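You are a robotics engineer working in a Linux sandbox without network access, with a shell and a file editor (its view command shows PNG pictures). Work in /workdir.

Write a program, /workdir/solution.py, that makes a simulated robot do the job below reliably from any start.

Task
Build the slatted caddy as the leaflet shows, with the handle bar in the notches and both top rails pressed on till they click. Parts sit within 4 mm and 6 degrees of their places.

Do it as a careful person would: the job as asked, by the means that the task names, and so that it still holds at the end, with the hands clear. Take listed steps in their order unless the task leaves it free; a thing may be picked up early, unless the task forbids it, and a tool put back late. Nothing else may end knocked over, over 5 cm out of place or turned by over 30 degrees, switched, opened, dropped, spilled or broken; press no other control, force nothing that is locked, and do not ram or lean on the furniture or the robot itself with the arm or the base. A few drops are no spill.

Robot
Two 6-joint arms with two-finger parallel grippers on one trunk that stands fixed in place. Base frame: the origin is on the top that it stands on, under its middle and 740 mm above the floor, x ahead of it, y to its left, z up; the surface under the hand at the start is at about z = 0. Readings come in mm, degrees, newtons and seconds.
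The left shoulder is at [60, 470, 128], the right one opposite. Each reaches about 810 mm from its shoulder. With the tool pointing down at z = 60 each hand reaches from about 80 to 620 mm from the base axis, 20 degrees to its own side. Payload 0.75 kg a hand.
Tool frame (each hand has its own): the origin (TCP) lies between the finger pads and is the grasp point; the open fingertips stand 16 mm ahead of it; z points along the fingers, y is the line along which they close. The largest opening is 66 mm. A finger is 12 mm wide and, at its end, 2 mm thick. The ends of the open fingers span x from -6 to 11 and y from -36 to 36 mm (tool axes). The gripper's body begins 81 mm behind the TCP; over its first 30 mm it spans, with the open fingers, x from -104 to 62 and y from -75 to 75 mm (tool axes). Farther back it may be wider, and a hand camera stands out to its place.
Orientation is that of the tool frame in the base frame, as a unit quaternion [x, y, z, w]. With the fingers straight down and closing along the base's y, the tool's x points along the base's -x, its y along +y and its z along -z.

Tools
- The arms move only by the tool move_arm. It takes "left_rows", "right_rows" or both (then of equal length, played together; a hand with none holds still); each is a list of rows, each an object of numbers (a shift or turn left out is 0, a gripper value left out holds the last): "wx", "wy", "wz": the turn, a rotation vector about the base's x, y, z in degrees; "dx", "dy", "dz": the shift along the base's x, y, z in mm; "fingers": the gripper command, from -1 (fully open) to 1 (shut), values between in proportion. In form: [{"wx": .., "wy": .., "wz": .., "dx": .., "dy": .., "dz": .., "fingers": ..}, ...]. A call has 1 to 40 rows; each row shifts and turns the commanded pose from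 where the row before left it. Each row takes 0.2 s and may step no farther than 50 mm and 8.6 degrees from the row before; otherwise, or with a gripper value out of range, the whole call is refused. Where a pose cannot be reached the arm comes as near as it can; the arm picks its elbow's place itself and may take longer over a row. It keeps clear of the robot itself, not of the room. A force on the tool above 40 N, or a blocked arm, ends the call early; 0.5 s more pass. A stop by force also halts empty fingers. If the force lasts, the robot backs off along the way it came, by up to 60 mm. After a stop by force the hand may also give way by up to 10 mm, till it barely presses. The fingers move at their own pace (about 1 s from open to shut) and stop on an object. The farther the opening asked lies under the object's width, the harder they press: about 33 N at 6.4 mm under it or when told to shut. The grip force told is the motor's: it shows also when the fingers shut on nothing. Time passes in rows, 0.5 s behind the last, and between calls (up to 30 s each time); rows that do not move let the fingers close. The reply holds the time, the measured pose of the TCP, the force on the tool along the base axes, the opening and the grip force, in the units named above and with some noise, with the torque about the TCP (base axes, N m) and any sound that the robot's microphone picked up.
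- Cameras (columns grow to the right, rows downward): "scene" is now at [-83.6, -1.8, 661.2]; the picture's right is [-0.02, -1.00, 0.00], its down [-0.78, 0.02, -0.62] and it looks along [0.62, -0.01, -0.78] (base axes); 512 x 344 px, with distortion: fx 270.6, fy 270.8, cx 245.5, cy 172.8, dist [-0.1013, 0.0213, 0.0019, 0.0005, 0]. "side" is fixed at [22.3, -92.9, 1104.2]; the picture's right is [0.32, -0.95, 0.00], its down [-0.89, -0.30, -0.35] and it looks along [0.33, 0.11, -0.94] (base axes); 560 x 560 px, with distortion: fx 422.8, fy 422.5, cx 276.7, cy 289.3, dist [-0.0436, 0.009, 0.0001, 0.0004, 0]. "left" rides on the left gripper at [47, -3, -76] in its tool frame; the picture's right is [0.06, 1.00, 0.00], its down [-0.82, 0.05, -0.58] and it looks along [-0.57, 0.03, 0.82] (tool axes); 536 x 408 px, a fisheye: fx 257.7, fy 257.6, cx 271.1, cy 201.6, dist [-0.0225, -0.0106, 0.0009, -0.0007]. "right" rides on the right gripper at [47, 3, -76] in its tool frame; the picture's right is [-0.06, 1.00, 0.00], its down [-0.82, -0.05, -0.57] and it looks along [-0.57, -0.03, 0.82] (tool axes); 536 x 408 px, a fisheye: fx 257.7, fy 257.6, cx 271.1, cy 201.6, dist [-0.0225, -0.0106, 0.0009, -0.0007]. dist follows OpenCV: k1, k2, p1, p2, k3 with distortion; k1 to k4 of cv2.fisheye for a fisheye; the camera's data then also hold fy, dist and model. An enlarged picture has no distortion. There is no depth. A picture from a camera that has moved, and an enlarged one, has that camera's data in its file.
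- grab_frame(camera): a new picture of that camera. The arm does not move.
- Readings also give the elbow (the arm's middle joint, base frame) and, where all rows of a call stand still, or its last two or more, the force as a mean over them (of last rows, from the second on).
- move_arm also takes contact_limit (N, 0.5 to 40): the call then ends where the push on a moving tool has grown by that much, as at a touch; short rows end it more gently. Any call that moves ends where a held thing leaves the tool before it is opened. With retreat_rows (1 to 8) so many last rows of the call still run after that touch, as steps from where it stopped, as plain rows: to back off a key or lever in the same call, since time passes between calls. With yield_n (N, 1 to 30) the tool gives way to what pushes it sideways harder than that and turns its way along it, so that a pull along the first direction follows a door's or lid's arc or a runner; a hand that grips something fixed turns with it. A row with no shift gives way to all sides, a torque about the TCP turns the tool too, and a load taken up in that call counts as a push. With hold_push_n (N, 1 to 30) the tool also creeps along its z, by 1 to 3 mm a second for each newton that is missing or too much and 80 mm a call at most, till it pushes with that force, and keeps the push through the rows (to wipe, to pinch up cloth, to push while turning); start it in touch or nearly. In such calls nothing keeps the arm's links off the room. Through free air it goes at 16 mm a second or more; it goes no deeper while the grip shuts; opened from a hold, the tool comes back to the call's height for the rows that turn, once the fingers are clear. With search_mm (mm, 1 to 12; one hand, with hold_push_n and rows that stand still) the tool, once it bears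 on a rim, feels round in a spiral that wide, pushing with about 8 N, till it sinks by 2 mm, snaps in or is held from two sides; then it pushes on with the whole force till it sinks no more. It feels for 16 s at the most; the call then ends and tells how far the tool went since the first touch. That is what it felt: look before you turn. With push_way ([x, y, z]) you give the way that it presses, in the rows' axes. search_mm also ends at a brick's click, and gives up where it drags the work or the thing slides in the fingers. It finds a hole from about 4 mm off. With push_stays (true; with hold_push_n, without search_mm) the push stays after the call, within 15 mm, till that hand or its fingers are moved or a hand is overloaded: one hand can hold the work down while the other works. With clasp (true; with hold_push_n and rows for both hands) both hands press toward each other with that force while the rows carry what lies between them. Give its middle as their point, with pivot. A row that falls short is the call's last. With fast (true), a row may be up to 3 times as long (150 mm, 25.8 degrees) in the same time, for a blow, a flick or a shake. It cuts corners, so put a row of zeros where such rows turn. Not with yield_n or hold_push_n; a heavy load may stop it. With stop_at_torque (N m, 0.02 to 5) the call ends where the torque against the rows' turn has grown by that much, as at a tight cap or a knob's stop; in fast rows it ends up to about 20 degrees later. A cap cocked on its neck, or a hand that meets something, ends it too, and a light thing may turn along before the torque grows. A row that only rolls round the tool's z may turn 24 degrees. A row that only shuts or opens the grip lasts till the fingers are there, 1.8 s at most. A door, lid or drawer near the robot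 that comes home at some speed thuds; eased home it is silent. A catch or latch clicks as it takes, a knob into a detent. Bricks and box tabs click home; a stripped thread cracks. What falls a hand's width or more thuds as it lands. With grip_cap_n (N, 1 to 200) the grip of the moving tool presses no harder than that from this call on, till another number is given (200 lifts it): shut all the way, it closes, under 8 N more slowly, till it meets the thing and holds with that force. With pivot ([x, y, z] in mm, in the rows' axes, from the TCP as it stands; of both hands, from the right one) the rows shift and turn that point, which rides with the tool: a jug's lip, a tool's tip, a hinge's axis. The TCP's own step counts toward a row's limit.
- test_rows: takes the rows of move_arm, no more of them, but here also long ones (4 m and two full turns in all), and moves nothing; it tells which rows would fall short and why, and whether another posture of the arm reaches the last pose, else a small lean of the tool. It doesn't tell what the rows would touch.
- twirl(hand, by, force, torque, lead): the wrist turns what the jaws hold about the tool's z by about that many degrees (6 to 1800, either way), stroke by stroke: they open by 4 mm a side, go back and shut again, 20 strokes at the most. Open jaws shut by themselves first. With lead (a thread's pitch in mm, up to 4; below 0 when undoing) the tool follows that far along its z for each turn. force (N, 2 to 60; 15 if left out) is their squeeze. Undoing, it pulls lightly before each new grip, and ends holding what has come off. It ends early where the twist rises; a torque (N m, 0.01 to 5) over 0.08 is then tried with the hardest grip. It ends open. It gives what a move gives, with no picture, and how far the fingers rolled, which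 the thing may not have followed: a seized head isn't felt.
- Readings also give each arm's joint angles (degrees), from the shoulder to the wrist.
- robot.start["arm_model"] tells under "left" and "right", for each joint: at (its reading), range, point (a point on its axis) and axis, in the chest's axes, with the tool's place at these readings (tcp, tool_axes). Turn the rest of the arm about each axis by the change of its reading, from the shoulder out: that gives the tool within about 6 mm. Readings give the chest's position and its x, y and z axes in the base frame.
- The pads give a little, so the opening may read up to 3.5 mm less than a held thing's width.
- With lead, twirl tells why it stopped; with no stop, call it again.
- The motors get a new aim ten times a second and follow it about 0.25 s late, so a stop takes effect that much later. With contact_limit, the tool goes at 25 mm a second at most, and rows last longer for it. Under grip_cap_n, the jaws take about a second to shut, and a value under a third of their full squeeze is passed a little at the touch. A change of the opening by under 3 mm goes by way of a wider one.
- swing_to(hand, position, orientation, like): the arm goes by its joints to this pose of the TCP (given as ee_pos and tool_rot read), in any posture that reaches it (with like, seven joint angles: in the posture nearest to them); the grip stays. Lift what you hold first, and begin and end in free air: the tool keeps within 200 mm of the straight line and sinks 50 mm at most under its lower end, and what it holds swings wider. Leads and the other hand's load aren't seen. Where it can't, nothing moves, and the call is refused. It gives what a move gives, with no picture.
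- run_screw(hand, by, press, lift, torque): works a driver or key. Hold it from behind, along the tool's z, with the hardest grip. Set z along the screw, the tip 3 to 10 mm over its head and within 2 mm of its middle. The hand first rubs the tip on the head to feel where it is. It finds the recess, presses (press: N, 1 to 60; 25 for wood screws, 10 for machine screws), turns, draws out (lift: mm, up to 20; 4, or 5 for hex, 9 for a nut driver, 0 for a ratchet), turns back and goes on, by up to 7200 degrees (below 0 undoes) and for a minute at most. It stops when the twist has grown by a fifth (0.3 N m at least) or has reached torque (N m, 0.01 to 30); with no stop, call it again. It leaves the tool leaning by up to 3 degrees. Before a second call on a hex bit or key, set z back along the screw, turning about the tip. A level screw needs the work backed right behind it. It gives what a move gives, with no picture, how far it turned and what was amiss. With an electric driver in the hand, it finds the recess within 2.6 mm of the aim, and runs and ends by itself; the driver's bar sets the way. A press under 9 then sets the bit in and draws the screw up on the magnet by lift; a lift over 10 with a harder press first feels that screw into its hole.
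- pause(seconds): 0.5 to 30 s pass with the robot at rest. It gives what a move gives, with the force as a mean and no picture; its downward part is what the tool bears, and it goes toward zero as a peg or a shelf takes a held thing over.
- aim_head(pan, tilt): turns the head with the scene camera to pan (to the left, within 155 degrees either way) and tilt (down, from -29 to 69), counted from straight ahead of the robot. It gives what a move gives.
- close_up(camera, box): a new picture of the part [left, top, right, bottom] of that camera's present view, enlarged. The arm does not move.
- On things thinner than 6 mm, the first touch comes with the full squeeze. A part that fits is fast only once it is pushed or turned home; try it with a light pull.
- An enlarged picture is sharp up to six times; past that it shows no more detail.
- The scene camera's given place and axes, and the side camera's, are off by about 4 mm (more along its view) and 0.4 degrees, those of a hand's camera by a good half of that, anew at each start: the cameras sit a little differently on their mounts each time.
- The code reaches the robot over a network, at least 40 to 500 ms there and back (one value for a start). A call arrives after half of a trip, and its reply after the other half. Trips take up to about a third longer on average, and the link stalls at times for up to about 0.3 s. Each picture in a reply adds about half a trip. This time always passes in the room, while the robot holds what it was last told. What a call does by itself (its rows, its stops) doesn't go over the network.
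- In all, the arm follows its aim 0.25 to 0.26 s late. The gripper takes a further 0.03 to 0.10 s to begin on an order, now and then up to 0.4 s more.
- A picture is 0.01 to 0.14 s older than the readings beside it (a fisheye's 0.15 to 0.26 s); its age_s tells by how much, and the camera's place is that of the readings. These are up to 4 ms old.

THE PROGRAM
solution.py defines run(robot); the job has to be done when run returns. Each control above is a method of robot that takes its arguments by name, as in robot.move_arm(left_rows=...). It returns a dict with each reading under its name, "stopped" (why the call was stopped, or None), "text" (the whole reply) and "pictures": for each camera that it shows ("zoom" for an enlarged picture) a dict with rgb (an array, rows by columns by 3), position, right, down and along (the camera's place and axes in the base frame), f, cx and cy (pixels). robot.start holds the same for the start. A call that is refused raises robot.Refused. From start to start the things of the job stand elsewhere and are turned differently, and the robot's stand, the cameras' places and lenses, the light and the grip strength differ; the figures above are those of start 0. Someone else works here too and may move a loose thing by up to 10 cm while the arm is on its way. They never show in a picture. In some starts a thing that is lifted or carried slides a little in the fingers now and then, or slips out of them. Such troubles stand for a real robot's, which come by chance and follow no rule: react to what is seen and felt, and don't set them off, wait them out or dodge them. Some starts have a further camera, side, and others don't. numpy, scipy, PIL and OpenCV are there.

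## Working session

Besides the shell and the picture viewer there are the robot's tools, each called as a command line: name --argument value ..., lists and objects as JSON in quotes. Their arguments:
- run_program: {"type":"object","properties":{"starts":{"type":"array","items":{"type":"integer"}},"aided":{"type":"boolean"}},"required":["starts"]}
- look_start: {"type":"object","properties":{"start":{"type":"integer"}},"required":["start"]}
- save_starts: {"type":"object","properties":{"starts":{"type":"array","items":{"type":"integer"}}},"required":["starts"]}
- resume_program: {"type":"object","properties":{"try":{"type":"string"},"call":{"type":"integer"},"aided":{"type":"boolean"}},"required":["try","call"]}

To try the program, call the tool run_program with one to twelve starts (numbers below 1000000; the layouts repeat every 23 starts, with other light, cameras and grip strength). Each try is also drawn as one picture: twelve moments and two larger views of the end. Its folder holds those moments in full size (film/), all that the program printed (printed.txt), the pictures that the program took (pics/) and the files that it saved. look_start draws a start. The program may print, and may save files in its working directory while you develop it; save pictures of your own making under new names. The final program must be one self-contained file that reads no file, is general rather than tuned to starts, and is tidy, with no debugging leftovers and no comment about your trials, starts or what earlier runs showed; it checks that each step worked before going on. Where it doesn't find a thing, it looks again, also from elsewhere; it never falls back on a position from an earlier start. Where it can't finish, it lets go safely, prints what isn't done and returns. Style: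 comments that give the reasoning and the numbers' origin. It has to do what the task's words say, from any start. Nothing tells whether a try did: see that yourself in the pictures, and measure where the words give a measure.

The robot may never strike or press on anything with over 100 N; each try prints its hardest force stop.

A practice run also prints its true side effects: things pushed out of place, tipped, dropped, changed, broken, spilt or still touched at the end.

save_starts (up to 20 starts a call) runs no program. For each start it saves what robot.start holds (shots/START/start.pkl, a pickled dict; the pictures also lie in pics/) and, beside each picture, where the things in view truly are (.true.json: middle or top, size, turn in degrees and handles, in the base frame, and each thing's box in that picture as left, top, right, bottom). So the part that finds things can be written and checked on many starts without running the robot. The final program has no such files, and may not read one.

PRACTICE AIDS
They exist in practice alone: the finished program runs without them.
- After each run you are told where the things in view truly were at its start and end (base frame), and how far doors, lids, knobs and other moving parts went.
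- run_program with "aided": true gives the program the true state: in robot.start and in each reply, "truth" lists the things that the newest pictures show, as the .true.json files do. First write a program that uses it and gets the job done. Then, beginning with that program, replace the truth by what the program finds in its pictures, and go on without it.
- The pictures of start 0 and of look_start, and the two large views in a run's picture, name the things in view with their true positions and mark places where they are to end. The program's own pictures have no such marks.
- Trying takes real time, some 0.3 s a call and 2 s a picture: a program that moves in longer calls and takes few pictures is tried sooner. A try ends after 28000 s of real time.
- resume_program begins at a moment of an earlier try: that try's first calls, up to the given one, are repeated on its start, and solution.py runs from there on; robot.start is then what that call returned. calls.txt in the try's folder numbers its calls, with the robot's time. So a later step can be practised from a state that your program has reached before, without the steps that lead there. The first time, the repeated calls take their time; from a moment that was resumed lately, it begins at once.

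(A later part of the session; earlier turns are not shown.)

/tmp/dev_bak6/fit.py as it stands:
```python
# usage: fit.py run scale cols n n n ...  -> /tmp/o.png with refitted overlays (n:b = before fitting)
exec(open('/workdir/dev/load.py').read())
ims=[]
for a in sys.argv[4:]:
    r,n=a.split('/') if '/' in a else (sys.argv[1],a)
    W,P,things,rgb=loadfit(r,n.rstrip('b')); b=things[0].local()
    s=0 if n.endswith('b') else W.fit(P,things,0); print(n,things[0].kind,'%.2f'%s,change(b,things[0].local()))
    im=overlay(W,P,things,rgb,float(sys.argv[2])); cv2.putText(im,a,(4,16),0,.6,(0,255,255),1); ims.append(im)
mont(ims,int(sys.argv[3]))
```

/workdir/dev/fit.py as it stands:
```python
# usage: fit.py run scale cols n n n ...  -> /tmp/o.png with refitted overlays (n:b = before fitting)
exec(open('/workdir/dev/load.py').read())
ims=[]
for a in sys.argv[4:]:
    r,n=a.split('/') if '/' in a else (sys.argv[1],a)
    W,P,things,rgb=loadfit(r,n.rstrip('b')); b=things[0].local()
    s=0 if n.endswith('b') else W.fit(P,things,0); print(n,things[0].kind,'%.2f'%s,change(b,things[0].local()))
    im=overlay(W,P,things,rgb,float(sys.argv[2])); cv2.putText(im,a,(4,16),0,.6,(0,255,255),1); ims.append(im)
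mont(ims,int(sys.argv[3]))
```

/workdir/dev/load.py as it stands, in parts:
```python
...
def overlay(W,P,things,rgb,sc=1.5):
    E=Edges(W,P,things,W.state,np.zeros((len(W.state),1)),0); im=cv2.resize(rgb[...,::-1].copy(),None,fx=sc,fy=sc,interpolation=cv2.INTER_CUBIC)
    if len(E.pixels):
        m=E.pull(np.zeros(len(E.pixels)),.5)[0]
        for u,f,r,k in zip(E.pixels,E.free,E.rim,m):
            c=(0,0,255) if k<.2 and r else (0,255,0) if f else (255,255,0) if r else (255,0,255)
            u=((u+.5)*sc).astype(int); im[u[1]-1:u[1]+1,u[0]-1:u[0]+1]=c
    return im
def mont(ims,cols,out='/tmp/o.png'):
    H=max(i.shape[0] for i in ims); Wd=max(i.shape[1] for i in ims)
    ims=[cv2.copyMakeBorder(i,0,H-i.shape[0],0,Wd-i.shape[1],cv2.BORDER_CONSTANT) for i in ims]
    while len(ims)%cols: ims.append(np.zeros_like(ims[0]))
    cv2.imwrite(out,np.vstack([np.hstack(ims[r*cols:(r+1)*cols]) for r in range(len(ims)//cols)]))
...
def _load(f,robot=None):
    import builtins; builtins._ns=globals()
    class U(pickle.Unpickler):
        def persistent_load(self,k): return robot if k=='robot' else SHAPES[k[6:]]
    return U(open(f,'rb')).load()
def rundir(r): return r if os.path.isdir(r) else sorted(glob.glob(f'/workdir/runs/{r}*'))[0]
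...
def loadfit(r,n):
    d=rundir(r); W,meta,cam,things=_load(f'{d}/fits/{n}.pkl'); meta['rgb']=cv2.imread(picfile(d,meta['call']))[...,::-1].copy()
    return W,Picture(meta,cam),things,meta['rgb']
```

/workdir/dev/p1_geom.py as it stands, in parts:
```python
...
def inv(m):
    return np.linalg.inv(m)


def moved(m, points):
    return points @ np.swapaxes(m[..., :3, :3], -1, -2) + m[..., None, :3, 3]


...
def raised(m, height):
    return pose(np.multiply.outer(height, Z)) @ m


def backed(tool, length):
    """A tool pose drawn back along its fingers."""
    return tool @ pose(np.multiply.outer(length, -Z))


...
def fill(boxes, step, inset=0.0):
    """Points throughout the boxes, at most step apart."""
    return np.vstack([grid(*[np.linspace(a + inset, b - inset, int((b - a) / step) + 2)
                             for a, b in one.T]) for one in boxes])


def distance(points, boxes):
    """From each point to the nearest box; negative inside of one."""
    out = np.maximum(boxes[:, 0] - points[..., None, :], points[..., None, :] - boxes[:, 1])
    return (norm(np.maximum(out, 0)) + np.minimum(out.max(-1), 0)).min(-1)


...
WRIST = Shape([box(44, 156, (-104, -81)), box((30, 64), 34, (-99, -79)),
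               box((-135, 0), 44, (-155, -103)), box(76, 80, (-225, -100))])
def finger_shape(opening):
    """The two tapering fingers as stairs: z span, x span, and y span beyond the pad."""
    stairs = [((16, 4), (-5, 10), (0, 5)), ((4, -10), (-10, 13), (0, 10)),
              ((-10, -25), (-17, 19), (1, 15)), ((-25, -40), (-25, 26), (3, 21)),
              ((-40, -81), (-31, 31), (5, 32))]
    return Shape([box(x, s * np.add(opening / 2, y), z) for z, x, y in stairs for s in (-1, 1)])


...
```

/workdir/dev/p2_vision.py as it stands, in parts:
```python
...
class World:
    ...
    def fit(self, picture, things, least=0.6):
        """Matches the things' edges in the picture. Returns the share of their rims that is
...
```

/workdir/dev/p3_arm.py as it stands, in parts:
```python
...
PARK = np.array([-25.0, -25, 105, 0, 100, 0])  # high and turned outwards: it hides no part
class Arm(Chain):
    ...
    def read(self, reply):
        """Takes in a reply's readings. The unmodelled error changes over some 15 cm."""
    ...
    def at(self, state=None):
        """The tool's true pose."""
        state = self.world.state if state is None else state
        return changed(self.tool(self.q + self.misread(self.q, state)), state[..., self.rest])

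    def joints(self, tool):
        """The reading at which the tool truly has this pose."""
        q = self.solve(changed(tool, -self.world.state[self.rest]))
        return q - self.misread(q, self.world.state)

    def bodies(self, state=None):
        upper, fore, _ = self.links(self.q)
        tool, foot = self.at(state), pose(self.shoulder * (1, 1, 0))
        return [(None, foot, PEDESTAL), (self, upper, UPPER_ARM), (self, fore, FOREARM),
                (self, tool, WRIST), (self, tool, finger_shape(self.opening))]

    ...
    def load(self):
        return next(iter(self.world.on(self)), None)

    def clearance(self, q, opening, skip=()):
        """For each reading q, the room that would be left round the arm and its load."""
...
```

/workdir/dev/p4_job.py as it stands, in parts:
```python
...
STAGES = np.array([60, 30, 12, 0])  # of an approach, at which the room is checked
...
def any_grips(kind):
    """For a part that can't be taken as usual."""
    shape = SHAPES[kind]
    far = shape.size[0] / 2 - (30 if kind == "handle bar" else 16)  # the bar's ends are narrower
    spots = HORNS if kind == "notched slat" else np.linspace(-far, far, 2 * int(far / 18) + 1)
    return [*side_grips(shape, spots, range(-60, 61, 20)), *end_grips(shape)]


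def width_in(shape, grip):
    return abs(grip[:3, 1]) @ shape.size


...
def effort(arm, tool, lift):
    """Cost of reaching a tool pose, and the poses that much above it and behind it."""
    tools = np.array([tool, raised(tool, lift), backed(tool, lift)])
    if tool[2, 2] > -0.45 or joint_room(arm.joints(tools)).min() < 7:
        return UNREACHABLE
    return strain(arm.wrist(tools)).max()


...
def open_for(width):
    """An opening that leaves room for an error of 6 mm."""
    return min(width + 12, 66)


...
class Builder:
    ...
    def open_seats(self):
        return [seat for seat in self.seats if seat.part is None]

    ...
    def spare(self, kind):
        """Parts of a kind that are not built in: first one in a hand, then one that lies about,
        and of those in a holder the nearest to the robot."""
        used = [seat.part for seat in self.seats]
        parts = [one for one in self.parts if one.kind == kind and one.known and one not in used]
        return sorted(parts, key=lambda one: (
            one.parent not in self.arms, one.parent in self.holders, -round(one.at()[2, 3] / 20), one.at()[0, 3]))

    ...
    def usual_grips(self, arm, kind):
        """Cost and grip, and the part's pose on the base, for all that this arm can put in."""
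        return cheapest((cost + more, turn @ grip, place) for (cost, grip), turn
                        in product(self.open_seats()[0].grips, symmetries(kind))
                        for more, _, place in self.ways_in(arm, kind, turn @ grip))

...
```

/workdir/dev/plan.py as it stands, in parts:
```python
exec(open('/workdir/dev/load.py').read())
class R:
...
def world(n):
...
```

run_program --starts '[1,2,3,4,5,6]' --aided true

```text
start 1: the program ran to its end; ended at 1221 s after 647 calls; force stops 0; side effects: none; picture: runs/023_start1/film.png
truly, at the start (base frame, mm): caddy base middle [200.0, -48.0, 59.0], turned 175.0 degrees; long side slat middle [123.0, 211.0, 31.0], turned -76.0 degrees; plain end slat middle [389.0, -263.0, 31.0], turned -108.0 degrees; long side slat middle [174.0, 223.0, 31.0], turned -76.0 degrees; plain end slat middle [340.0, -246.0, 31.0], turned -108.0 degrees; long side slat middle [224.0, 235.0, 31.0], turned -76.0 degrees; notched end slat middle [290.0, -230.0, 31.0], turned -108.0 degrees; long side slat middle [275.0, 248.0, 31.0], turned -76.0 degrees; notched end slat middle [241.0, -213.0, 31.0], turned -108.0 degrees; handle bar middle [381.0, 357.0, 9.0], turned 87.0 degrees; top rail middle [467.0, -442.0, 8.0], turned 1.0 degrees; top rail middle [201.0, -356.0, 8.0], turned -82.0 degrees; slat holder middle [199.0, 229.0, 10.0], turned -76.0 degrees; slat holder middle [315.0, -238.0, 10.0], turned -108.0 degrees; leaflet middle [593.0, -109.0, 133.0], turned -95.0 degrees
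truly, at the end (base frame, mm): caddy base middle [230.0, -12.0, 59.0], turned 147.0 degrees; long side slat middle [265.0, 40.0, 39.0], turned 147.0 degrees; plain end slat middle [314.0, -66.0, 39.0], turned -123.0 degrees; long side slat middle [196.0, -64.0, 39.0], turned 147.0 degrees; plain end slat middle [146.0, 42.0, 39.0], turned -123.0 degrees; long side slat middle [264.0, 40.0, 84.0], turned 147.0 degrees; notched end slat middle [146.0, 42.0, 84.0], turned -123.0 degrees; long side slat middle [197.0, -64.0, 84.0], turned 147.0 degrees; notched end slat middle [314.0, -67.0, 84.0], turned 57.0 degrees; handle bar middle [229.0, -13.0, 97.0], turned 147.0 degrees; top rail middle [144.0, 44.0, 114.0], turned 147.0 degrees; top rail middle [317.0, -68.0, 114.0], turned 148.0 degrees; slat holder middle [315.0, -238.0, 10.0], turned -108.0 degrees; slat holder middle [199.0, 229.0, 10.0], turned -76.0 degrees
Setback: the left arm was held up (induced drop).
Setback: the left arm was held up (induced drop).
Setback: the right arm was held up (induced drop).
Setback: the right arm was held up (induced drop).
Setback: the end slat is not where it was.
Setback: the right arm was held up (induced drop).
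Setback: the right arm was held up (induced drop).
Setback: the left arm was held up (induced drop).
Setback: the right arm was held up (induced drop).
real 1061s cpu 162s

start 2: the program ran to its end; ended at 1859 s after 880 calls; force stops 0; side effects: none; picture: runs/023_start2/film.png
truly, at the start (base frame, mm): caddy base middle [308.0, -45.0, 59.0], turned 29.0 degrees; long side slat middle [103.0, 195.0, 31.0], turned -89.0 degrees; plain end slat middle [379.0, -269.0, 31.0], turned -96.0 degrees; long side slat middle [155.0, 196.0, 31.0], turned -89.0 degrees; plain end slat middle [327.0, -263.0, 31.0], turned -96.0 degrees; long side slat middle [207.0, 198.0, 31.0], turned -89.0 degrees; notched end slat middle [276.0, -258.0, 31.0], turned -96.0 degrees; long side slat middle [259.0, 199.0, 31.0], turned -89.0 degrees; notched end slat middle [224.0, -253.0, 31.0], turned -96.0 degrees; handle bar middle [421.0, 343.0, 9.0], turned -73.0 degrees; top rail middle [400.0, -369.0, 8.0], turned 97.0 degrees; top rail middle [242.0, -466.0, 8.0], turned -91.0 degrees; slat holder middle [302.0, -261.0, 10.0], turned -96.0 degrees; leaflet middle [602.0, -90.0, 133.0], turned -89.0 degrees; slat holder middle [181.0, 197.0, 10.0], turned -89.0 degrees
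truly, at the end (base frame, mm): caddy base middle [228.0, -31.0, 59.0], turned -38.0 degrees; long side slat middle [267.0, 17.0, 39.0], turned -38.0 degrees; plain end slat middle [149.0, 30.0, 39.0], turned 52.0 degrees; long side slat middle [190.0, -80.0, 39.0], turned 142.0 degrees; plain end slat middle [306.0, -94.0, 39.0], turned -128.0 degrees; long side slat middle [266.0, 16.0, 84.0], turned -38.0 degrees; notched end slat middle [150.0, 31.0, 84.0], turned 52.0 degrees; long side slat middle [191.0, -81.0, 84.0], turned -39.0 degrees; notched end slat middle [307.0, -93.0, 84.0], turned 52.0 degrees; handle bar middle [229.0, -32.0, 97.0], turned -38.0 degrees; top rail middle [309.0, -95.0, 116.0], turned 141.0 degrees; top rail middle [147.0, 32.0, 114.0], turned 142.0 degrees; slat holder middle [301.0, -261.0, 10.0], turned -96.0 degrees
Setback: the left arm was held up (induced drop).
Setback: the right arm was held up (induced drop).
Setback: the end slat is not as it was gripped.
Setback: the end slat is not as it was gripped.
Setback: the right arm was held up (induced drop).
Setback: the right arm was held up (induced drop).
Setback: the notched slat is not as it was gripped.
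Setback: the right arm was held up (induced drop).
Setback: the right arm was held up (induced drop).
Setback: the base is not where it was.
Setback: can't see the base.
Setback: can't see the base.
Setback: can't see the base.
Setback: the base is not where it was.
Setback: can't see the base.
Setback: can't see the base.
real 1642s cpu 335s

start 3: the program ran to its end; ended at 480 s after 244 calls; force stops 0; side effects: none; picture: runs/023_start3/film.png
truly, at the start (base frame, mm): caddy base middle [285.0, -46.0, 59.0], turned -131.0 degrees; long side slat middle [163.0, 271.0, 31.0], turned -105.0 degrees; plain end slat middle [404.0, -262.0, 31.0], turned -91.0 degrees; long side slat middle [213.0, 258.0, 31.0], turned -105.0 degrees; plain end slat middle [352.0, -261.0, 31.0], turned -91.0 degrees; long side slat middle [264.0, 244.0, 31.0], turned -105.0 degrees; notched end slat middle [300.0, -260.0, 31.0], turned -91.0 degrees; long side slat middle [314.0, 231.0, 31.0], turned -105.0 degrees; notched end slat middle [248.0, -259.0, 31.0], turned -91.0 degrees; handle bar middle [468.0, 291.0, 9.0], turned -129.0 degrees; top rail middle [76.0, -321.0, 8.0], turned -76.0 degrees; top rail middle [268.0, -499.0, 8.0], turned 25.0 degrees; slat holder middle [239.0, 251.0, 10.0], turned -105.0 degrees; slat holder middle [326.0, -261.0, 10.0], turned -91.0 degrees; leaflet middle [625.0, -121.0, 133.0], turned -92.0 degrees
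truly, at the end (base frame, mm): caddy base middle [223.0, 13.0, 59.0], turned 147.0 degrees; long side slat middle [258.0, 63.0, 39.0], turned 147.0 degrees; plain end slat middle [140.0, 68.0, 39.0], turned 57.0 degrees; long side slat middle [189.0, -40.0, 39.0], turned 147.0 degrees; plain end slat middle [307.0, -43.0, 39.0], turned -123.0 degrees; long side slat middle [264.0, 244.0, 31.0], turned -105.0 degrees; notched end slat middle [300.0, -260.0, 31.0], turned -91.0 degrees; long side slat middle [314.0, 231.0, 31.0], turned -105.0 degrees; notched end slat middle [248.0, -259.0, 31.0], turned -91.0 degrees; handle bar middle [468.0, 291.0, 9.0], turned -129.0 degrees; top rail middle [76.0, -321.0, 8.0], turned -76.0 degrees; top rail middle [268.0, -499.0, 8.0], turned 25.0 degrees; slat holder middle [239.0, 251.0, 10.0], turned -105.0 degrees; slat holder middle [326.0, -261.0, 10.0], turned -91.0 degrees
Setback: the end slat has slipped out of the fingers.
Setback: the end slat is not where it was.
Setback: no hand can take the end slat to its place.
Setback: no hand can take the end slat to its place.
Setback: no hand can take the end slat to its place.
Setback: no hand can take the end slat to its place.
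Setback: no hand can take the end slat to its place.
Setback: no hand can take the end slat to its place.
Setback: no hand can take the end slat to its place.
Setback: no hand can take the end slat to its place.
real 455s cpu 101s

start 4: the program ran to its end; ended at 571 s after 316 calls; force stops 0; side effects: none; picture: runs/023_start4/film.png
truly, at the start (base frame, mm): caddy base middle [270.0, -26.0, 59.0], turned 11.0 degrees; long side slat middle [219.0, 215.0, 31.0], turned -68.0 degrees; plain end slat middle [407.0, -256.0, 31.0], turned -111.0 degrees; long side slat middle [267.0, 235.0, 31.0], turned -68.0 degrees; plain end slat middle [359.0, -237.0, 31.0], turned -111.0 degrees; long side slat middle [315.0, 254.0, 31.0], turned -68.0 degrees; notched end slat middle [310.0, -219.0, 31.0], turned -111.0 degrees; long side slat middle [363.0, 273.0, 31.0], turned -68.0 degrees; notched end slat middle [262.0, -200.0, 31.0], turned -111.0 degrees; handle bar middle [480.0, 266.0, 9.0], turned -80.0 degrees; top rail middle [72.0, -282.0, 8.0], turned 140.0 degrees; top rail middle [390.0, -390.0, 8.0], turned -103.0 degrees; slat holder middle [334.0, -228.0, 10.0], turned -111.0 degrees; slat holder middle [291.0, 244.0, 10.0], turned -68.0 degrees; leaflet middle [592.0, -69.0, 133.0], turned -91.0 degrees
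truly, at the end (base frame, mm): caddy base middle [224.0, 12.0, 59.0], turned -34.0 degrees; long side slat middle [260.0, 62.0, 39.0], turned -34.0 degrees; plain end slat middle [142.0, 69.0, 39.0], turned 56.0 degrees; long side slat middle [189.0, -39.0, 39.0], turned -34.0 degrees; plain end slat middle [307.0, -43.0, 39.0], turned -124.0 degrees; long side slat middle [296.0, 120.0, 17.0], turned 170.0 degrees; notched end slat middle [310.0, -219.0, 31.0], turned -111.0 degrees; long side slat middle [259.0, 63.0, 84.0], turned 146.0 degrees; notched end slat middle [262.0, -200.0, 31.0], turned -111.0 degrees; handle bar middle [480.0, 266.0, 9.0], turned -80.0 degrees; top rail middle [72.0, -282.0, 8.0], turned 140.0 degrees; top rail middle [390.0, -390.0, 8.0], turned -103.0 degrees; slat holder middle [291.0, 244.0, 10.0], turned -68.0 degrees; slat holder middle [334.0, -228.0, 10.0], turned -111.0 degrees
Setback: the right arm was held up (induced drop).
Setback: the right arm was held up (induced drop).
Setback: the left arm was held up (induced drop).
Setback: no hand can take the long slat to its place.
Setback: no hand can take the long slat to its place.
Setback: no hand can take the long slat to its place.
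Setback: no hand can take the long slat to its place.
Setback: no hand can take the long slat to its place.
Setback: no hand can take the long slat to its place.
Setback: no hand can take the long slat to its place.
Setback: no hand can take the long slat to its place.
real 542s cpu 121s

start 5: the program ran to its end; ended at 407 s after 225 calls; force stops 0; side effects: caddy base is still touched; picture: runs/023_start5/film.png
truly, at the start (base frame, mm): caddy base middle [224.0, -31.0, 59.0], turned 157.0 degrees; long side slat middle [111.0, 248.0, 31.0], turned -95.0 degrees; plain end slat middle [368.0, -334.0, 31.0], turned -103.0 degrees; long side slat middle [163.0, 243.0, 31.0], turned -95.0 degrees; plain end slat middle [317.0, -322.0, 31.0], turned -103.0 degrees; long side slat middle [214.0, 239.0, 31.0], turned -95.0 degrees; notched end slat middle [266.0, -311.0, 31.0], turned -103.0 degrees; long side slat middle [266.0, 235.0, 31.0], turned -95.0 degrees; notched end slat middle [215.0, -300.0, 31.0], turned -103.0 degrees; handle bar middle [394.0, 238.0, 9.0], turned -115.0 degrees; top rail middle [466.0, -313.0, 8.0], turned -156.0 degrees; top rail middle [336.0, -508.0, 8.0], turned -161.0 degrees; slat holder middle [189.0, 241.0, 10.0], turned -95.0 degrees; slat holder middle [291.0, -317.0, 10.0], turned -103.0 degrees; leaflet middle [615.0, 26.0, 133.0], turned -90.0 degrees
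truly, at the end (base frame, mm): caddy base middle [75.0, -169.0, 83.0], turned -104.0 degrees; long side slat middle [14.0, -151.0, 70.0], turned -104.0 degrees; plain end slat middle [368.0, -334.0, 31.0], turned -103.0 degrees; long side slat middle [133.0, -181.0, 54.0], turned -104.0 degrees; plain end slat middle [317.0, -322.0, 31.0], turned -103.0 degrees; long side slat middle [214.0, 239.0, 31.0], turned -95.0 degrees; notched end slat middle [266.0, -311.0, 31.0], turned -103.0 degrees; long side slat middle [266.0, 235.0, 31.0], turned -95.0 degrees; notched end slat middle [215.0, -300.0, 31.0], turned -103.0 degrees; handle bar middle [394.0, 238.0, 9.0], turned -115.0 degrees; top rail middle [466.0, -313.0, 8.0], turned -156.0 degrees; top rail middle [336.0, -508.0, 8.0], turned -161.0 degrees; slat holder middle [291.0, -317.0, 10.0], turned -103.0 degrees; slat holder middle [188.0, 241.0, 10.0], turned -95.0 degrees
Setback: the left arm was held up (induced drop).
Setback: the long slat is not where it was.
Setback: the long slat is not as it was gripped.
Setback: can't see the base.
Setback: can't see the base.
Setback: can't see the base.
Setback: can't see the base.
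Setback: can't see the base.
real 460s cpu 116s

start 6: the program ran to its end; ended at 1211 s after 604 calls; force stops 0; side effects: none; picture: runs/023_start6/film.png
truly, at the start (base frame, mm): caddy base middle [215.0, -64.0, 59.0], turned 110.0 degrees; long side slat middle [194.0, 189.0, 31.0], turned -72.0 degrees; plain end slat middle [321.0, -320.0, 31.0], turned -105.0 degrees; long side slat middle [244.0, 205.0, 31.0], turned -72.0 degrees; plain end slat middle [270.0, -307.0, 31.0], turned -105.0 degrees; long side slat middle [293.0, 221.0, 31.0], turned -72.0 degrees; notched end slat middle [220.0, -293.0, 31.0], turned -105.0 degrees; long side slat middle [343.0, 237.0, 31.0], turned -72.0 degrees; notched end slat middle [170.0, -280.0, 31.0], turned -105.0 degrees; handle bar middle [588.0, 296.0, 9.0], turned 133.0 degrees; top rail middle [346.0, -414.0, 8.0], turned 88.0 degrees; top rail middle [385.0, -529.0, 8.0], turned -119.0 degrees; slat holder middle [268.0, 213.0, 10.0], turned -72.0 degrees; slat holder middle [245.0, -300.0, 10.0], turned -105.0 degrees; leaflet middle [591.0, -123.0, 133.0], turned -99.0 degrees
truly, at the end (base frame, mm): caddy base middle [215.0, -64.0, 59.0], turned 110.0 degrees; long side slat middle [273.0, -42.0, 39.0], turned -70.0 degrees; plain end slat middle [181.0, 30.0, 39.0], turned 20.0 degrees; long side slat middle [156.0, -84.0, 39.0], turned -70.0 degrees; plain end slat middle [249.0, -157.0, 39.0], turned -160.0 degrees; long side slat middle [156.0, -84.0, 84.0], turned 110.0 degrees; notched end slat middle [223.0, -293.0, 31.0], turned -105.0 degrees; long side slat middle [273.0, -44.0, 84.0], turned -70.0 degrees; notched end slat middle [199.0, -293.0,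 27.0], turned -105.0 degrees; handle bar middle [588.0, 296.0, 9.0], turned 133.0 degrees; top rail middle [346.0, -414.0, 8.0], turned 88.0 degrees; top rail middle [385.0, -529.0, 8.0], turned -119.0 degrees; slat holder middle [268.0, 213.0, 10.0], turned -72.0 degrees; slat holder middle [245.0, -300.0, 10.0], turned -105.0 degrees; leaflet middle [591.0, -123.0, 133.0], turned -99.0 degrees
Setback: the left arm was held up (induced drop).
Setback: the right arm was held up (induced drop).
Setback: the right arm was held up (induced drop).
Setback: the left arm was held up (induced drop).
Setback: the right arm was held up (induced drop).
Setback: no hand can take the notched slat to its place.
Setback: the notched slat is not where it was.
Setback: no hand can take the notched slat to its place.
Setback: the notched slat is not where it was.
Setback: the fingers met something on their way to the notched slat.
Setback: the notched slat is not where it was.
Setback: no hand can take the notched slat to its place.
real 1168s cpu 369s
```

```bash
cd /workdir
for s in 1 2 3 4 5 6; do echo "== $s"; grep -E "INDUCED|RECOVER|TRUTH|TROUBLE" runs/023_start$s/dbg.txt | grep -v "held up (ind" | sed -e 's/RECOVER found//' -e 's/ side slat//g' -e 's/ end slat//g'| cut -c1-135 | uniq -f2 | head -34; done; ls runs/023_start3/film | tail -4
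```

```text
== 1
[42 79s] INDUCED 6.200000000000003 [98.7, 267.6, 127.3]
[57 92s]  long slat [123.2 219.   29.3] [-0.  0.  1.] 0.9999999999999999
[57 92s] TRUTH [('long', [122.0, 213.0, 31.0], -76.0)]
[101 185s] INDUCED 10.099999999999994 [156.1, -42.2, 179.1]
[115 200s]  long slat [192.3 -23.   42.2] [ 0.  -0.2 -1. ] 0.915240783965979
[115 200s] TRUTH [('long', [191.0, -35.0, 39.0], -35.0)]
[160 300s] INDUCED 8.100000000000023 [312.2, -61.4, 171.3]
[174 314s]  [233.2 -27.6  44.2] [ 0.5  0.9 -0. ] 1.0
[174 314s] TRUTH [('plain', [234.0, -32.0, 45.0], -128.0)]
[248 491s] INDUCED 6.900000000000034 [337.3, -116.6, 175.8]
[262 503s]  [ 384.5 -223.4   20. ] [-0. -1.  0.] 0.8251645022319164
[262 503s] TRUTH [('plain', [379.0, -226.0, 31.0], -112.0)]
[267 525s] TROUBLE the is not where it was
[281 540s]  [ 378.9 -221.7   29.7] [0. 0. 1.] 0.9990659647158965
[281 540s] TRUTH [('plain', [379.0, -226.0, 31.0], -112.0)]
[380 743s] INDUCED 6.100000000000023 [224.5, -245.1, 144.6]
[393 756s]  notched slat [ 239.3 -215.4   27.2] [-0. -0.  1.] 1.0
[393 756s] TRUTH [('notched', [239.0, -218.0, 31.0], -108.0)]
[437 838s] INDUCED 6.2999999999999545 [263.7, -239.3, 128.8]
[449 851s]  notched slat [ 320.1 -252.    24.8] [ 0.  1. -0.] 1.0
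[449 851s] TRUTH [('notched', [321.0, -256.0, 26.0], -128.0)]
[508 972s] INDUCED 8.100000000000023 [326.9, 169.6, 157.0]
[597 1134s] INDUCED 7.100000000000136 [467.9, -403.7, 105.2]
== 2
[44 112s] INDUCED 5.0 [104.4, 233.4, 102.6]
[58 129s]  long slat [103.  196.   29.9] [-0.  0.  1.] 0.9999999999999997
[58 129s] TRUTH [('long', [103.0, 196.0, 31.0], -88.0)]
[179 420s] INDUCED 12.0 [232.7, -49.7, 212.3]
[194 442s]  [ 157.5 -252.7    9.7] [-0.1 -1.   0.2] 0.9994181294007198
[194 442s] TRUTH [('plain', [159.0, -252.0, 10.0], 48.0)]
[224 519s] TROUBLE the is not as it was gripped
[273 632s]  [ 498.  -480.3    4.3] [-0.  1. -0.] 1.0
[273 632s] TRUTH []
[400 950s] INDUCED 7.5 [227.4, -225.9, 109.2]
[413 965s]  notched slat [ 224.  -256.9   26.9] [0. 0. 1.] 0.9997520045085125
[413 965s] TRUTH [('notched', [224.0, -254.0, 31.0], -96.0)]
[456 1069s] INDUCED 9.899999999999864 [185.4, -131.8, 222.2]
[468 1084s]  notched slat [ 259.1 -221.5   20.8] [ 0.3 -0.9 -0.1] 0.852019316202767
[468 1084s] TRUTH [('notched', [259.0, -219.0, 24.0], -71.0)]
[494 1166s] TROUBLE the notched slat is not as it was gripped
[563 1320s] INDUCED 12.299999999999955 [251.8, -450.8, 99.8]
[624 1447s] INDUCED 15.399999999999864 [308.4, -91.3, 147.8]
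[640 1476s]  top rail [ 366.7 -124.3   29.1] [ 0.2  0.6 -0.8] 1.0
[640 1476s] TRUTH []
[643 1494s] TROUBLE the base is not where it was
[671 1558s] TROUBLE can't see the base
[729 1675s]  top rail [166.1 -92.5  71. ] [-0.5 -0.8 -0.1] 0.7984422967493711
[729 1675s] TRUTH []
[828 1745s] TROUBLE the base is not where it was
[857 1810s] TROUBLE can't see the base
== 3
[121 256s] INDUCED 15.800000000000011 [306.9, -47.4, 145.7]
[127 271s] TROUBLE the has slipped out of the fingers
[141 285s]  [296.3 -39.1  55. ] [-0.6  0.7  0.3] 0.9775258401299257
[141 285s] TRUTH [('plain', [307.0, -43.0, 39.0], -124.0)]
[144 312s] TROUBLE the is not where it was
[158 330s]  [297.9 -33.8  56.4] [-0.6  0.8  0.3] 0.9437364044593783
[158 330s] TRUTH [('plain', [307.0, -43.0, 39.0], -124.0)]
[188 407s] TROUBLE no hand can take the to its place
== 4
[100 192s] INDUCED 6.0 [354.0, -195.3, 139.3]
[119 205s]  [ 359.4 -239.    40.2] [ 0.   0.1 -1. ] 0.7805963926053242
[119 205s] TRUTH [('plain', [359.0, -238.0, 31.0], -111.0)]
[162 297s] INDUCED 6.100000000000023 [405.6, -250.5, 105.0]
[176 311s]  [ 407.6 -261.2   29.1] [0. 0. 1.] 1.0000000000000002
[176 311s] TRUTH [('plain', [407.0, -260.0, 31.0], -111.0)]
[222 419s] INDUCED 11.799999999999955 [291.9, 46.5, 177.6]
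[237 439s]  long slat [293.2 121.1  16.3] [ 0.1 -1.  -0.1] 1.0000000000000002
[237 439s] TRUTH [('long', [296.0, 120.0, 17.0], 170.0)]
[267 507s] TROUBLE no hand can take the long slat to its place
== 5
[77 163s] INDUCED 14.600000000000023 [160.3, -33.8, 156.8]
[91 178s]  long slat [191.7 -54.8  79.2] [-0.5  0.2 -0.8] 0.8506930459561484
[91 178s] TRUTH [('long', [191.0, -49.0, 39.0], 149.0)]
[98 206s] TROUBLE the long slat is not where it was
[112 222s]  long slat [191.6 -50.3  57.7] [-0.2 -0.2  1. ] 0.8535958811978558
[112 222s] TRUTH [('long', [191.0, -49.0, 39.0], 149.0)]
[124 255s] TROUBLE the long slat is not as it was gripped
[153 313s] TROUBLE can't see the base
== 6
[25 50s] INDUCED 6.299999999999997 [182.4, 219.6, 139.7]
[41 63s]  long slat [194.7 192.   30.2] [-0. -0. -1.] 1.0000000000000002
[41 63s] TRUTH [('long', [194.0, 189.0, 31.0], -72.0)]
[110 205s] INDUCED 7.700000000000017 [257.1, -180.7, 176.4]
[125 217s]  [ 353.4 -173.4    3.8] [ 0.  1. -0.] 0.9999999999999999
[125 217s] TRUTH [('plain', [351.0, -174.0, 6.0], 58.0)]
[199 400s] INDUCED 6.300000000000011 [326.5, -311.5, 118.8]
[213 414s]  [ 326.7 -315.2   27.4] [0. 0. 1.] 1.0000000000000002
[213 414s] TRUTH [('plain', [322.0, -315.0, 31.0], -106.0)]
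[259 515s] INDUCED 6.899999999999977 [292.8, 118.3, 182.6]
[278 528s]  long slat [317.1 213.1  23.1] [-0.   0.8  0.5] 0.9999999999999997
[278 528s] TRUTH [('long', [315.0, 210.0, 24.0], -72.0)]
[367 735s] INDUCED 9.199999999999932 [177.1, -284.4, 131.8]
[381 747s]  notched slat [ 200.  -293.8   32.8] [0.1 0.7 0.7] 0.9549986748827612
[381 747s] TRUTH [('notched', [223.0, -294.0, 31.0], -105.0), ('notched', [199.0, -297.0, 28.0], -105.0)]
[381 747s] TROUBLE no hand can take the notched slat to its place
[398 773s]  notched slat [ 204.8 -299.4   20. ] [0.  0.7 0.7] 0.7828865281202658
[398 773s] TRUTH [('notched', [223.0, -294.0, 31.0], -105.0), ('notched', [199.0, -297.0, 28.0], -105.0)]
[403 789s] TROUBLE the notched slat is not where it was
[447 886s]  notched slat [179.4 -44.5  38.8] [-0.   0.5 -0.9] 0.7608021978563531
[447 886s] TRUTH []
[447 886s] TROUBLE no hand can take the notched slat to its place
[485 967s]  notched slat [ 205.1 -265.8   10. ] [-0.   1.   0.1] 0.7723888371201068
[485 967s] TRUTH []
[490 984s] TROUBLE the notched slat is not where it was
[529 1058s]  notched slat [ 199.6 -295.1   25.5] [ 0.  -0.7  0.7] 0.7537862295896715
[529 1058s] TRUTH [('notched', [223.0, -294.0, 31.0], -105.0), ('notched', [198.0, -297.0, 27.0], -105.0)]
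[537 1077s] TROUBLE the fingers met something on their way to the notched slat
[561 1114s] TROUBLE the notched slat is not where it was
[604 1211s]  notched slat [167.6 -24.7  58.2] [-0.4  0.5 -0.7] 0.7614048588748054
[604 1211s] TRUTH []
[604 1211s] TROUBLE no hand can take the notched slat to its place
08_267s.png
09_340s.png
10_403s.png
11_480s.png
```

```bash
cd /workdir; cat > dev/rec.py <<'E'
# rec.py scale cols run:call ... -> overlay of the fit that found a fallen part at that call
exec(open('/workdir/dev/load.py').read())
ims=[]
for a in sys.argv[3:]:
    r,c=a.split(':'); L=[l for l in open(rundir(r)+'/dbg.txt') if l.startswith('[%s '%c) and '  fit' in l]
    n=int(L[-1].split()[2][3:]); W,P,things,rgb=loadfit(r,n); s=W.fit(P,things,0)
    im=overlay(W,P,things,rgb,float(sys.argv[1])); cv2.putText(im,f'{a} {s:.2f}',(5,15),0,.5,(0,255,255)); ims.append(im)
mont(ims,int(sys.argv[2]))
E
python dev/rec.py 1 3 023_start3:141 023_start4:237 023_start5:91 023_start5:112 023_start6:381 023_start2:640 023_start1:174 023_start2:468 023_start6:278
```

```text
(no output)
```

View /tmp/o.png

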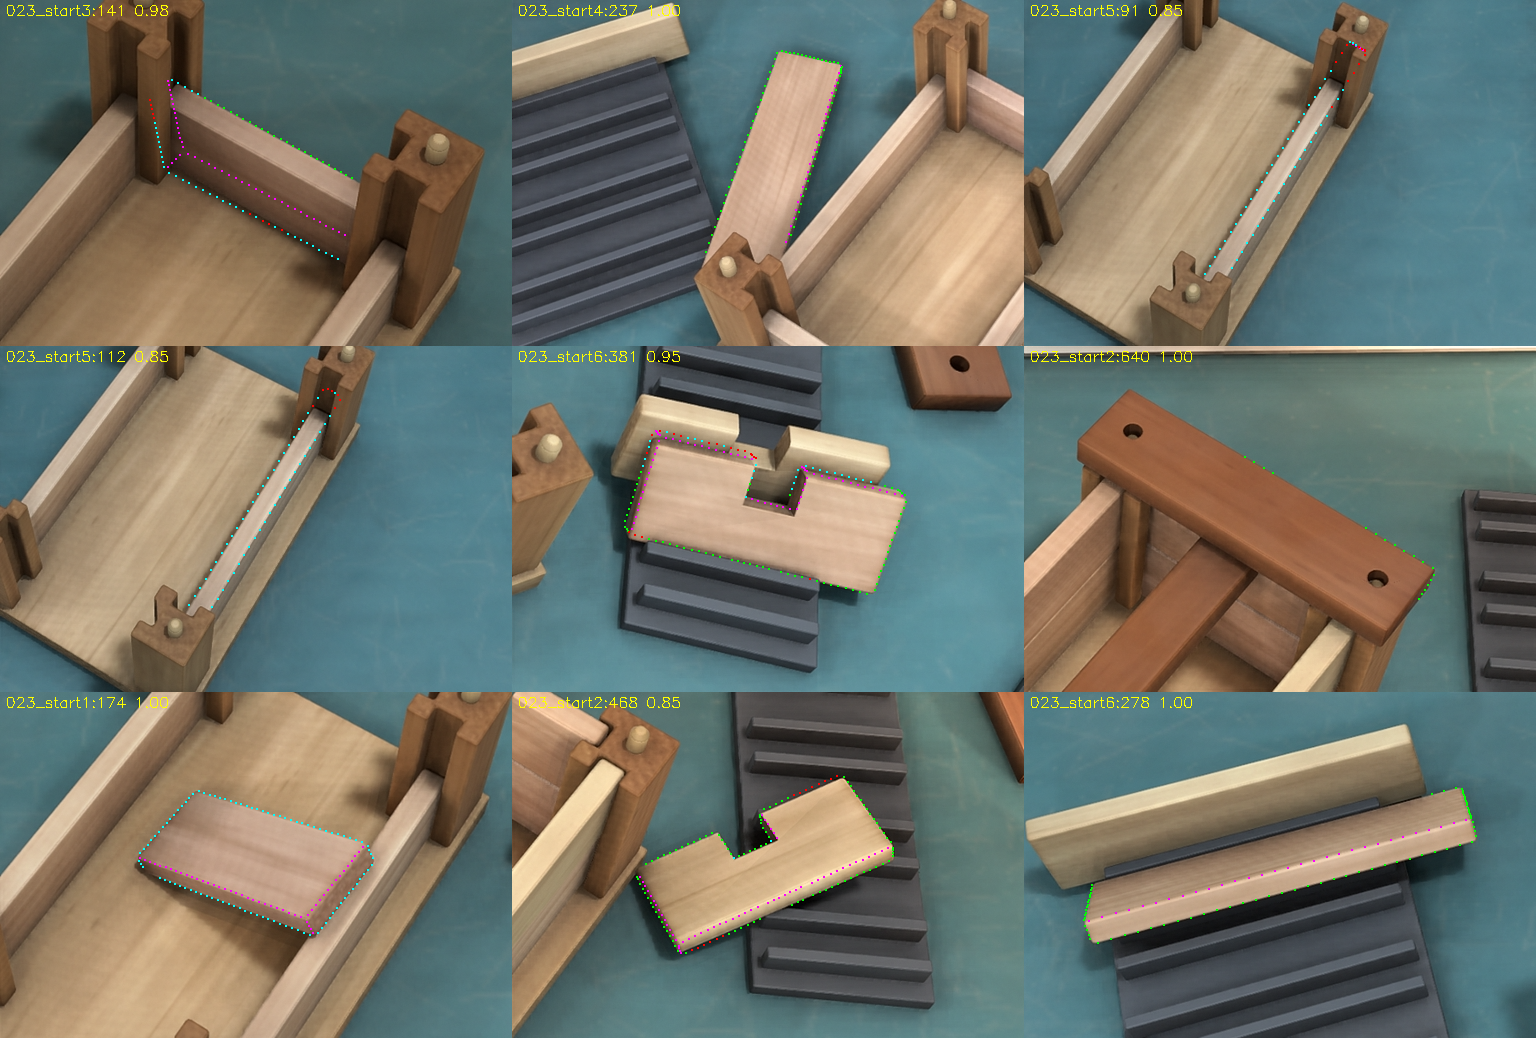

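```bash
cd /workdir; grep -E "^\[(19[4-9]|2[0-4][0-9]) " runs/023_start2/dbg.txt | grep -vE "scene (long|end|notched|top|handle|base).*d=0\.[0-9]/|SEATED|checkpoint|survey" | cut -c1-130 | head -32; echo; grep -E "^\[(4[7-9][0-9]) " runs/023_start2/dbg.txt | grep -vE "SEATED|checkpoint|survey" | cut -c1-130 | head -24
cat > /tmp/g.py <<'E'
exec(open('/workdir/dev/load.py').read())
class R:
    def test_rows(s,**k): return {'text':'ok'}
b=_load(sys.argv[1],R()); p=b.spare(b.open_seats()[0].kind)[0]; print(p.at()[:3])
for a in b.arms: a.q=PARK.copy()
out=[]
for (c,g),a in product(any_grips(p.kind),b.arms):
    tool=p.at()@g; e=effort(a,tool,55)
    if e<50:
        path=a.joints(np.r_[raised(tool,[50,20]),backed(tool,STAGES)]); r=a.clearance(path,open_for(width_in(p.shape,g)),[p,*b.arms])
        out.append((round(r.min(),1),a.side,g[:3,3].round(),g[:3,2].round(1),width_in(p.shape,g).round(),round(c+e,1),r.round()))
for o in sorted(out,key=lambda o:-o[0])[:8]: print(*o)
print([(a.side,len(b.usual_grips(a,p.kind))) for a in b.arms])
E
python /tmp/g.py runs/023_start4/ck267.pkl
```

```text
[194 442s]    fit135 scene end slatx1 1.00 d=6.6/17.5
[194 442s] RECOVER found end slat [ 157.5 -252.7    9.7] [-0.1 -1.   0.2] 0.9994181294007198
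[194 442s] TRUTH [('plain end slat', [159.0, -252.0, 10.0], 48.0)]
[204 442s] test right hand would fall short: row 10 (row 10: the arm would meet the robot's body; short by 15.0 mm and 0.0 degrees
[205 442s] test right hand would fall short: row 10 (row 10: the arm would meet the robot's body; short by 28.0 mm and 0.0 degrees
[205 442s] PLAN pick end slat right [-18. -12.   0.] [ 0.  1. -0.] [ 0.2 -0.  -1. ]
[208 478s]    fit136 right end slatx1 1.00 d=1.8/5.1
[210 481s]    fit137 right end slatx1 1.00 d=0.5/0.6
[213 488s] grip miss [ 0.3  0.3 -0.3 -0.   0.1 -0.6] [-0.5  0.   0.6]
[214 490s] opening 44.0 [-0.3 -0.2  2.9]
[216 494s]    fit138 right end slatx1 1.00 d=0.3/0.7
[216 494s] in hand [-0.3  0.1  0.3 -0.1  0.4  0.5] 43.6
[216 494s] PASS end slat right [ -0.    1.    0.  -17.6 -12.4  -0.1] [-1.  0.  0. 42.  0.  0.] [370.   -4.2 187. ]
[219 506s]    fit139 right end slatx1 1.00 d=0.2/0.1
[219 506s]    fit140 scene end slatx1 0.80 d=1.3/0.2
[219 506s]    fit141 right end slatx1 1.00 d=0.2/0.1
[219 506s]    fit142 scene end slatx1 0.80 d=1.3/0.2
[222 516s]    fit143 left end slatx1 0.62 d=3.0/0.2
[222 516s]    fit144 left end slatx1 0.67 d=4.0/0.5
[224 519s]    fit145 left end slatx1 0.57 d=0.0/0.0
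[224 519s]    fit146 left end slatx1 0.57 d=0.0/0.0
[224 519s] TROUBLE the end slat is not as it was gripped
[240 547s] PASS end slat right [ -0.    1.    0.  -17.4 -12.2  -0.2] [-1.  0.  0. 42.  0.  0.] [369.9  -4.3 187. ]
[243 564s]    fit161 right end slatx1 1.00 d=0.2/0.2
[243 564s]    fit162 scene end slatx1 0.80 d=1.0/0.2
[246 573s]    fit163 left end slatx1 0.62 d=2.2/0.1
[246 573s]    fit164 left end slatx1 0.66 d=3.6/0.2
[248 576s]    fit165 left end slatx1 0.58 d=0.0/0.0
[248 576s]    fit166 left end slatx1 0.58 d=0.0/0.0
[248 576s] TROUBLE the end slat is not as it was gripped

[471 1108s]    fit301 right notched slatx1 1.00 d=4.4/3.7
[473 1111s]    fit302 right notched slatx1 1.00 d=0.3/0.4
[474 1115s] grip miss [-0.2  0.7 -0.9 -0.1  0.  -0.2] [-0.1  0.1  0.8]
[475 1117s] opening 43.8 [ 0.3 -0.3  2. ]
[477 1121s]    fit303 right notched slatx1 0.99 d=1.7/1.0
[477 1121s] in hand [-0.4 -0.4  1.6 -0.1 -0.5  0.7] 43.8
[478 1121s] PASS notched slat right [ -0.3   0.9   0.   34.5 -15.4  -0.1] [  0.    0.   -1.  -22.    0.   12.5] [366.7   2.2 189. 
[481 1130s]    fit304 right notched slatx1 1.00 d=0.2/0.3
[481 1130s]    fit305 scene notched slatx1 0.81 d=0.7/0.4
[484 1140s]    fit306 left notched slatx1 0.72 d=0.7/0.4
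[484 1140s]    fit307 left notched slatx1 0.71 d=0.7/0.4
[486 1143s]    fit308 left notched slatx1 0.64 d=0.1/0.1
[486 1143s]    fit309 left notched slatx1 0.64 d=0.1/0.1
[487 1147s] grip miss [ 0.1 -1.  -1.5  0.3  0.  -0.2] [-2.   2.6 -0.6]
[488 1148s] opening 11.3 [-1.9  3.   0.1]
[494 1166s]    fit310 left notched slatx1 0.48 d=0.0/0.0
[494 1166s]    fit311 left notched slatx1 0.50 d=0.0/0.0
[494 1166s] TROUBLE the notched slat is not as it was gripped
[499 1179s]    fit312 scene basex8 0.99 d=0.0/0.0
[499 1179s]    fit313 scene long slatx1 0.89 d=0.1/0.0
[499 1179s]    fit314 scene long slatx1 0.96 d=1.7/1.1
[499 1179s]    fit315 scene long slatx1 1.00 d=0.0/0.0
[499 1179s]    fit316 scene long slatx1 0.00 d=0.0/0.0
[499 1179s]    fit317 scene long slatx1 0.92 d=0.0/0.0
[[ -0.98  -0.05  -0.19 293.66]
 [  0.18   0.13  -0.97 120.16]
 [  0.07  -0.99  -0.12  16.43]]
-5.9 left [ 80. -11.   0.] [-0.9  0.5 -0. ] 45.0 7.9 [-6. -6. -4. -6. -6. -6.]
-5.9 left [ 58. -14.  -0.] [-0.3  0.9 -0. ] 45.0 1.9 [-6. -6. -6. -6. -6. -6.]
-6.0 left [ 74. -12.   0.] [ 0.  1. -0.] 45.0 2.2 [-6. -6. -6. -6. -6. -6.]
-6.0 left [ 74. -12.  -0.] [ 0.  1. -0.] 45.0 2.2 [-6. -6. -6. -6. -6. -6.]
-6.0 left [ 76. -14.  -0.] [-0.3  0.9 -0. ] 45.0 2.8 [-5. -6. -5. -6. -6. -6.]
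-6.0 left [ 39. -14.  -0.] [-0.3  0.9 -0. ] 45.0 1.2 [-6. -6. -6. -6. -6. -6.]
-6.3 left [-39. -14.   0.] [ 0.3  0.9 -0. ] 45.0 1.8 [15. -1. 14.  3. -6. -6.]
-6.3 left [-39. -14.   0.] [ 0.3  0.9 -0. ] 45.0 1.8 [15. -1. 14.  3. -6. -6.]
[('left', 128), ('right', 224)]
```

```bash
cd /workdir; cat >> /tmp/g.py <<'E'
o=sorted(out,key=lambda o:-o[0])[2]
a=b.arms[o[1]=='right']; g=[g for c,g in any_grips(p.kind) if np.allclose(g[:3,3].round(),o[2]) and np.allclose(g[:3,2].round(1),o[3])][0]; tool=p.at()@g; print(tool[:3])
for ow,fr,sh in b.world.bodies():
    d=[distance(moved(inv(fr)@tool,fill(s.boxes,10)),sh.boxes).min() for s in (finger_shape(57),WRIST)]
    if min(d)<15: print(getattr(ow,'kind',ow),fr[:3,3],np.round(d,1))
E
python /tmp/g.py runs/023_start4/ck267.pkl | tail -8; python dev/fit.py 023_start2 1 3 145 310 316
```

```text
[[ -0.98   0.19  -0.05 222.18]
 [  0.18   0.97   0.13 132.04]
 [  0.07   0.12  -0.99  33.64]]
base [222.72  11.6    0.9 ] [-3.5 -0.4]
long holder [289.23 243.55  -0.13] [ 1.3 95.9]
long slat [257.14  62.49  84.03] [-5.8  0.1]
long slat [293.66 120.16  16.43] [ 6.  86.1]
long slat [257.26  62.44  39.52] [-5.9 44. ]
145 end slat 0.57 [-0.03  0.   -0.05 -0.02 -0.19  0.  ]
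310 notched slat 0.48 [-0.03  0.14 -0.45 -0.01 -0.09 -0.25]
316 long slat 0.00 [ 0.   -0.01 -0.    0.    0.   -0.  ]
```

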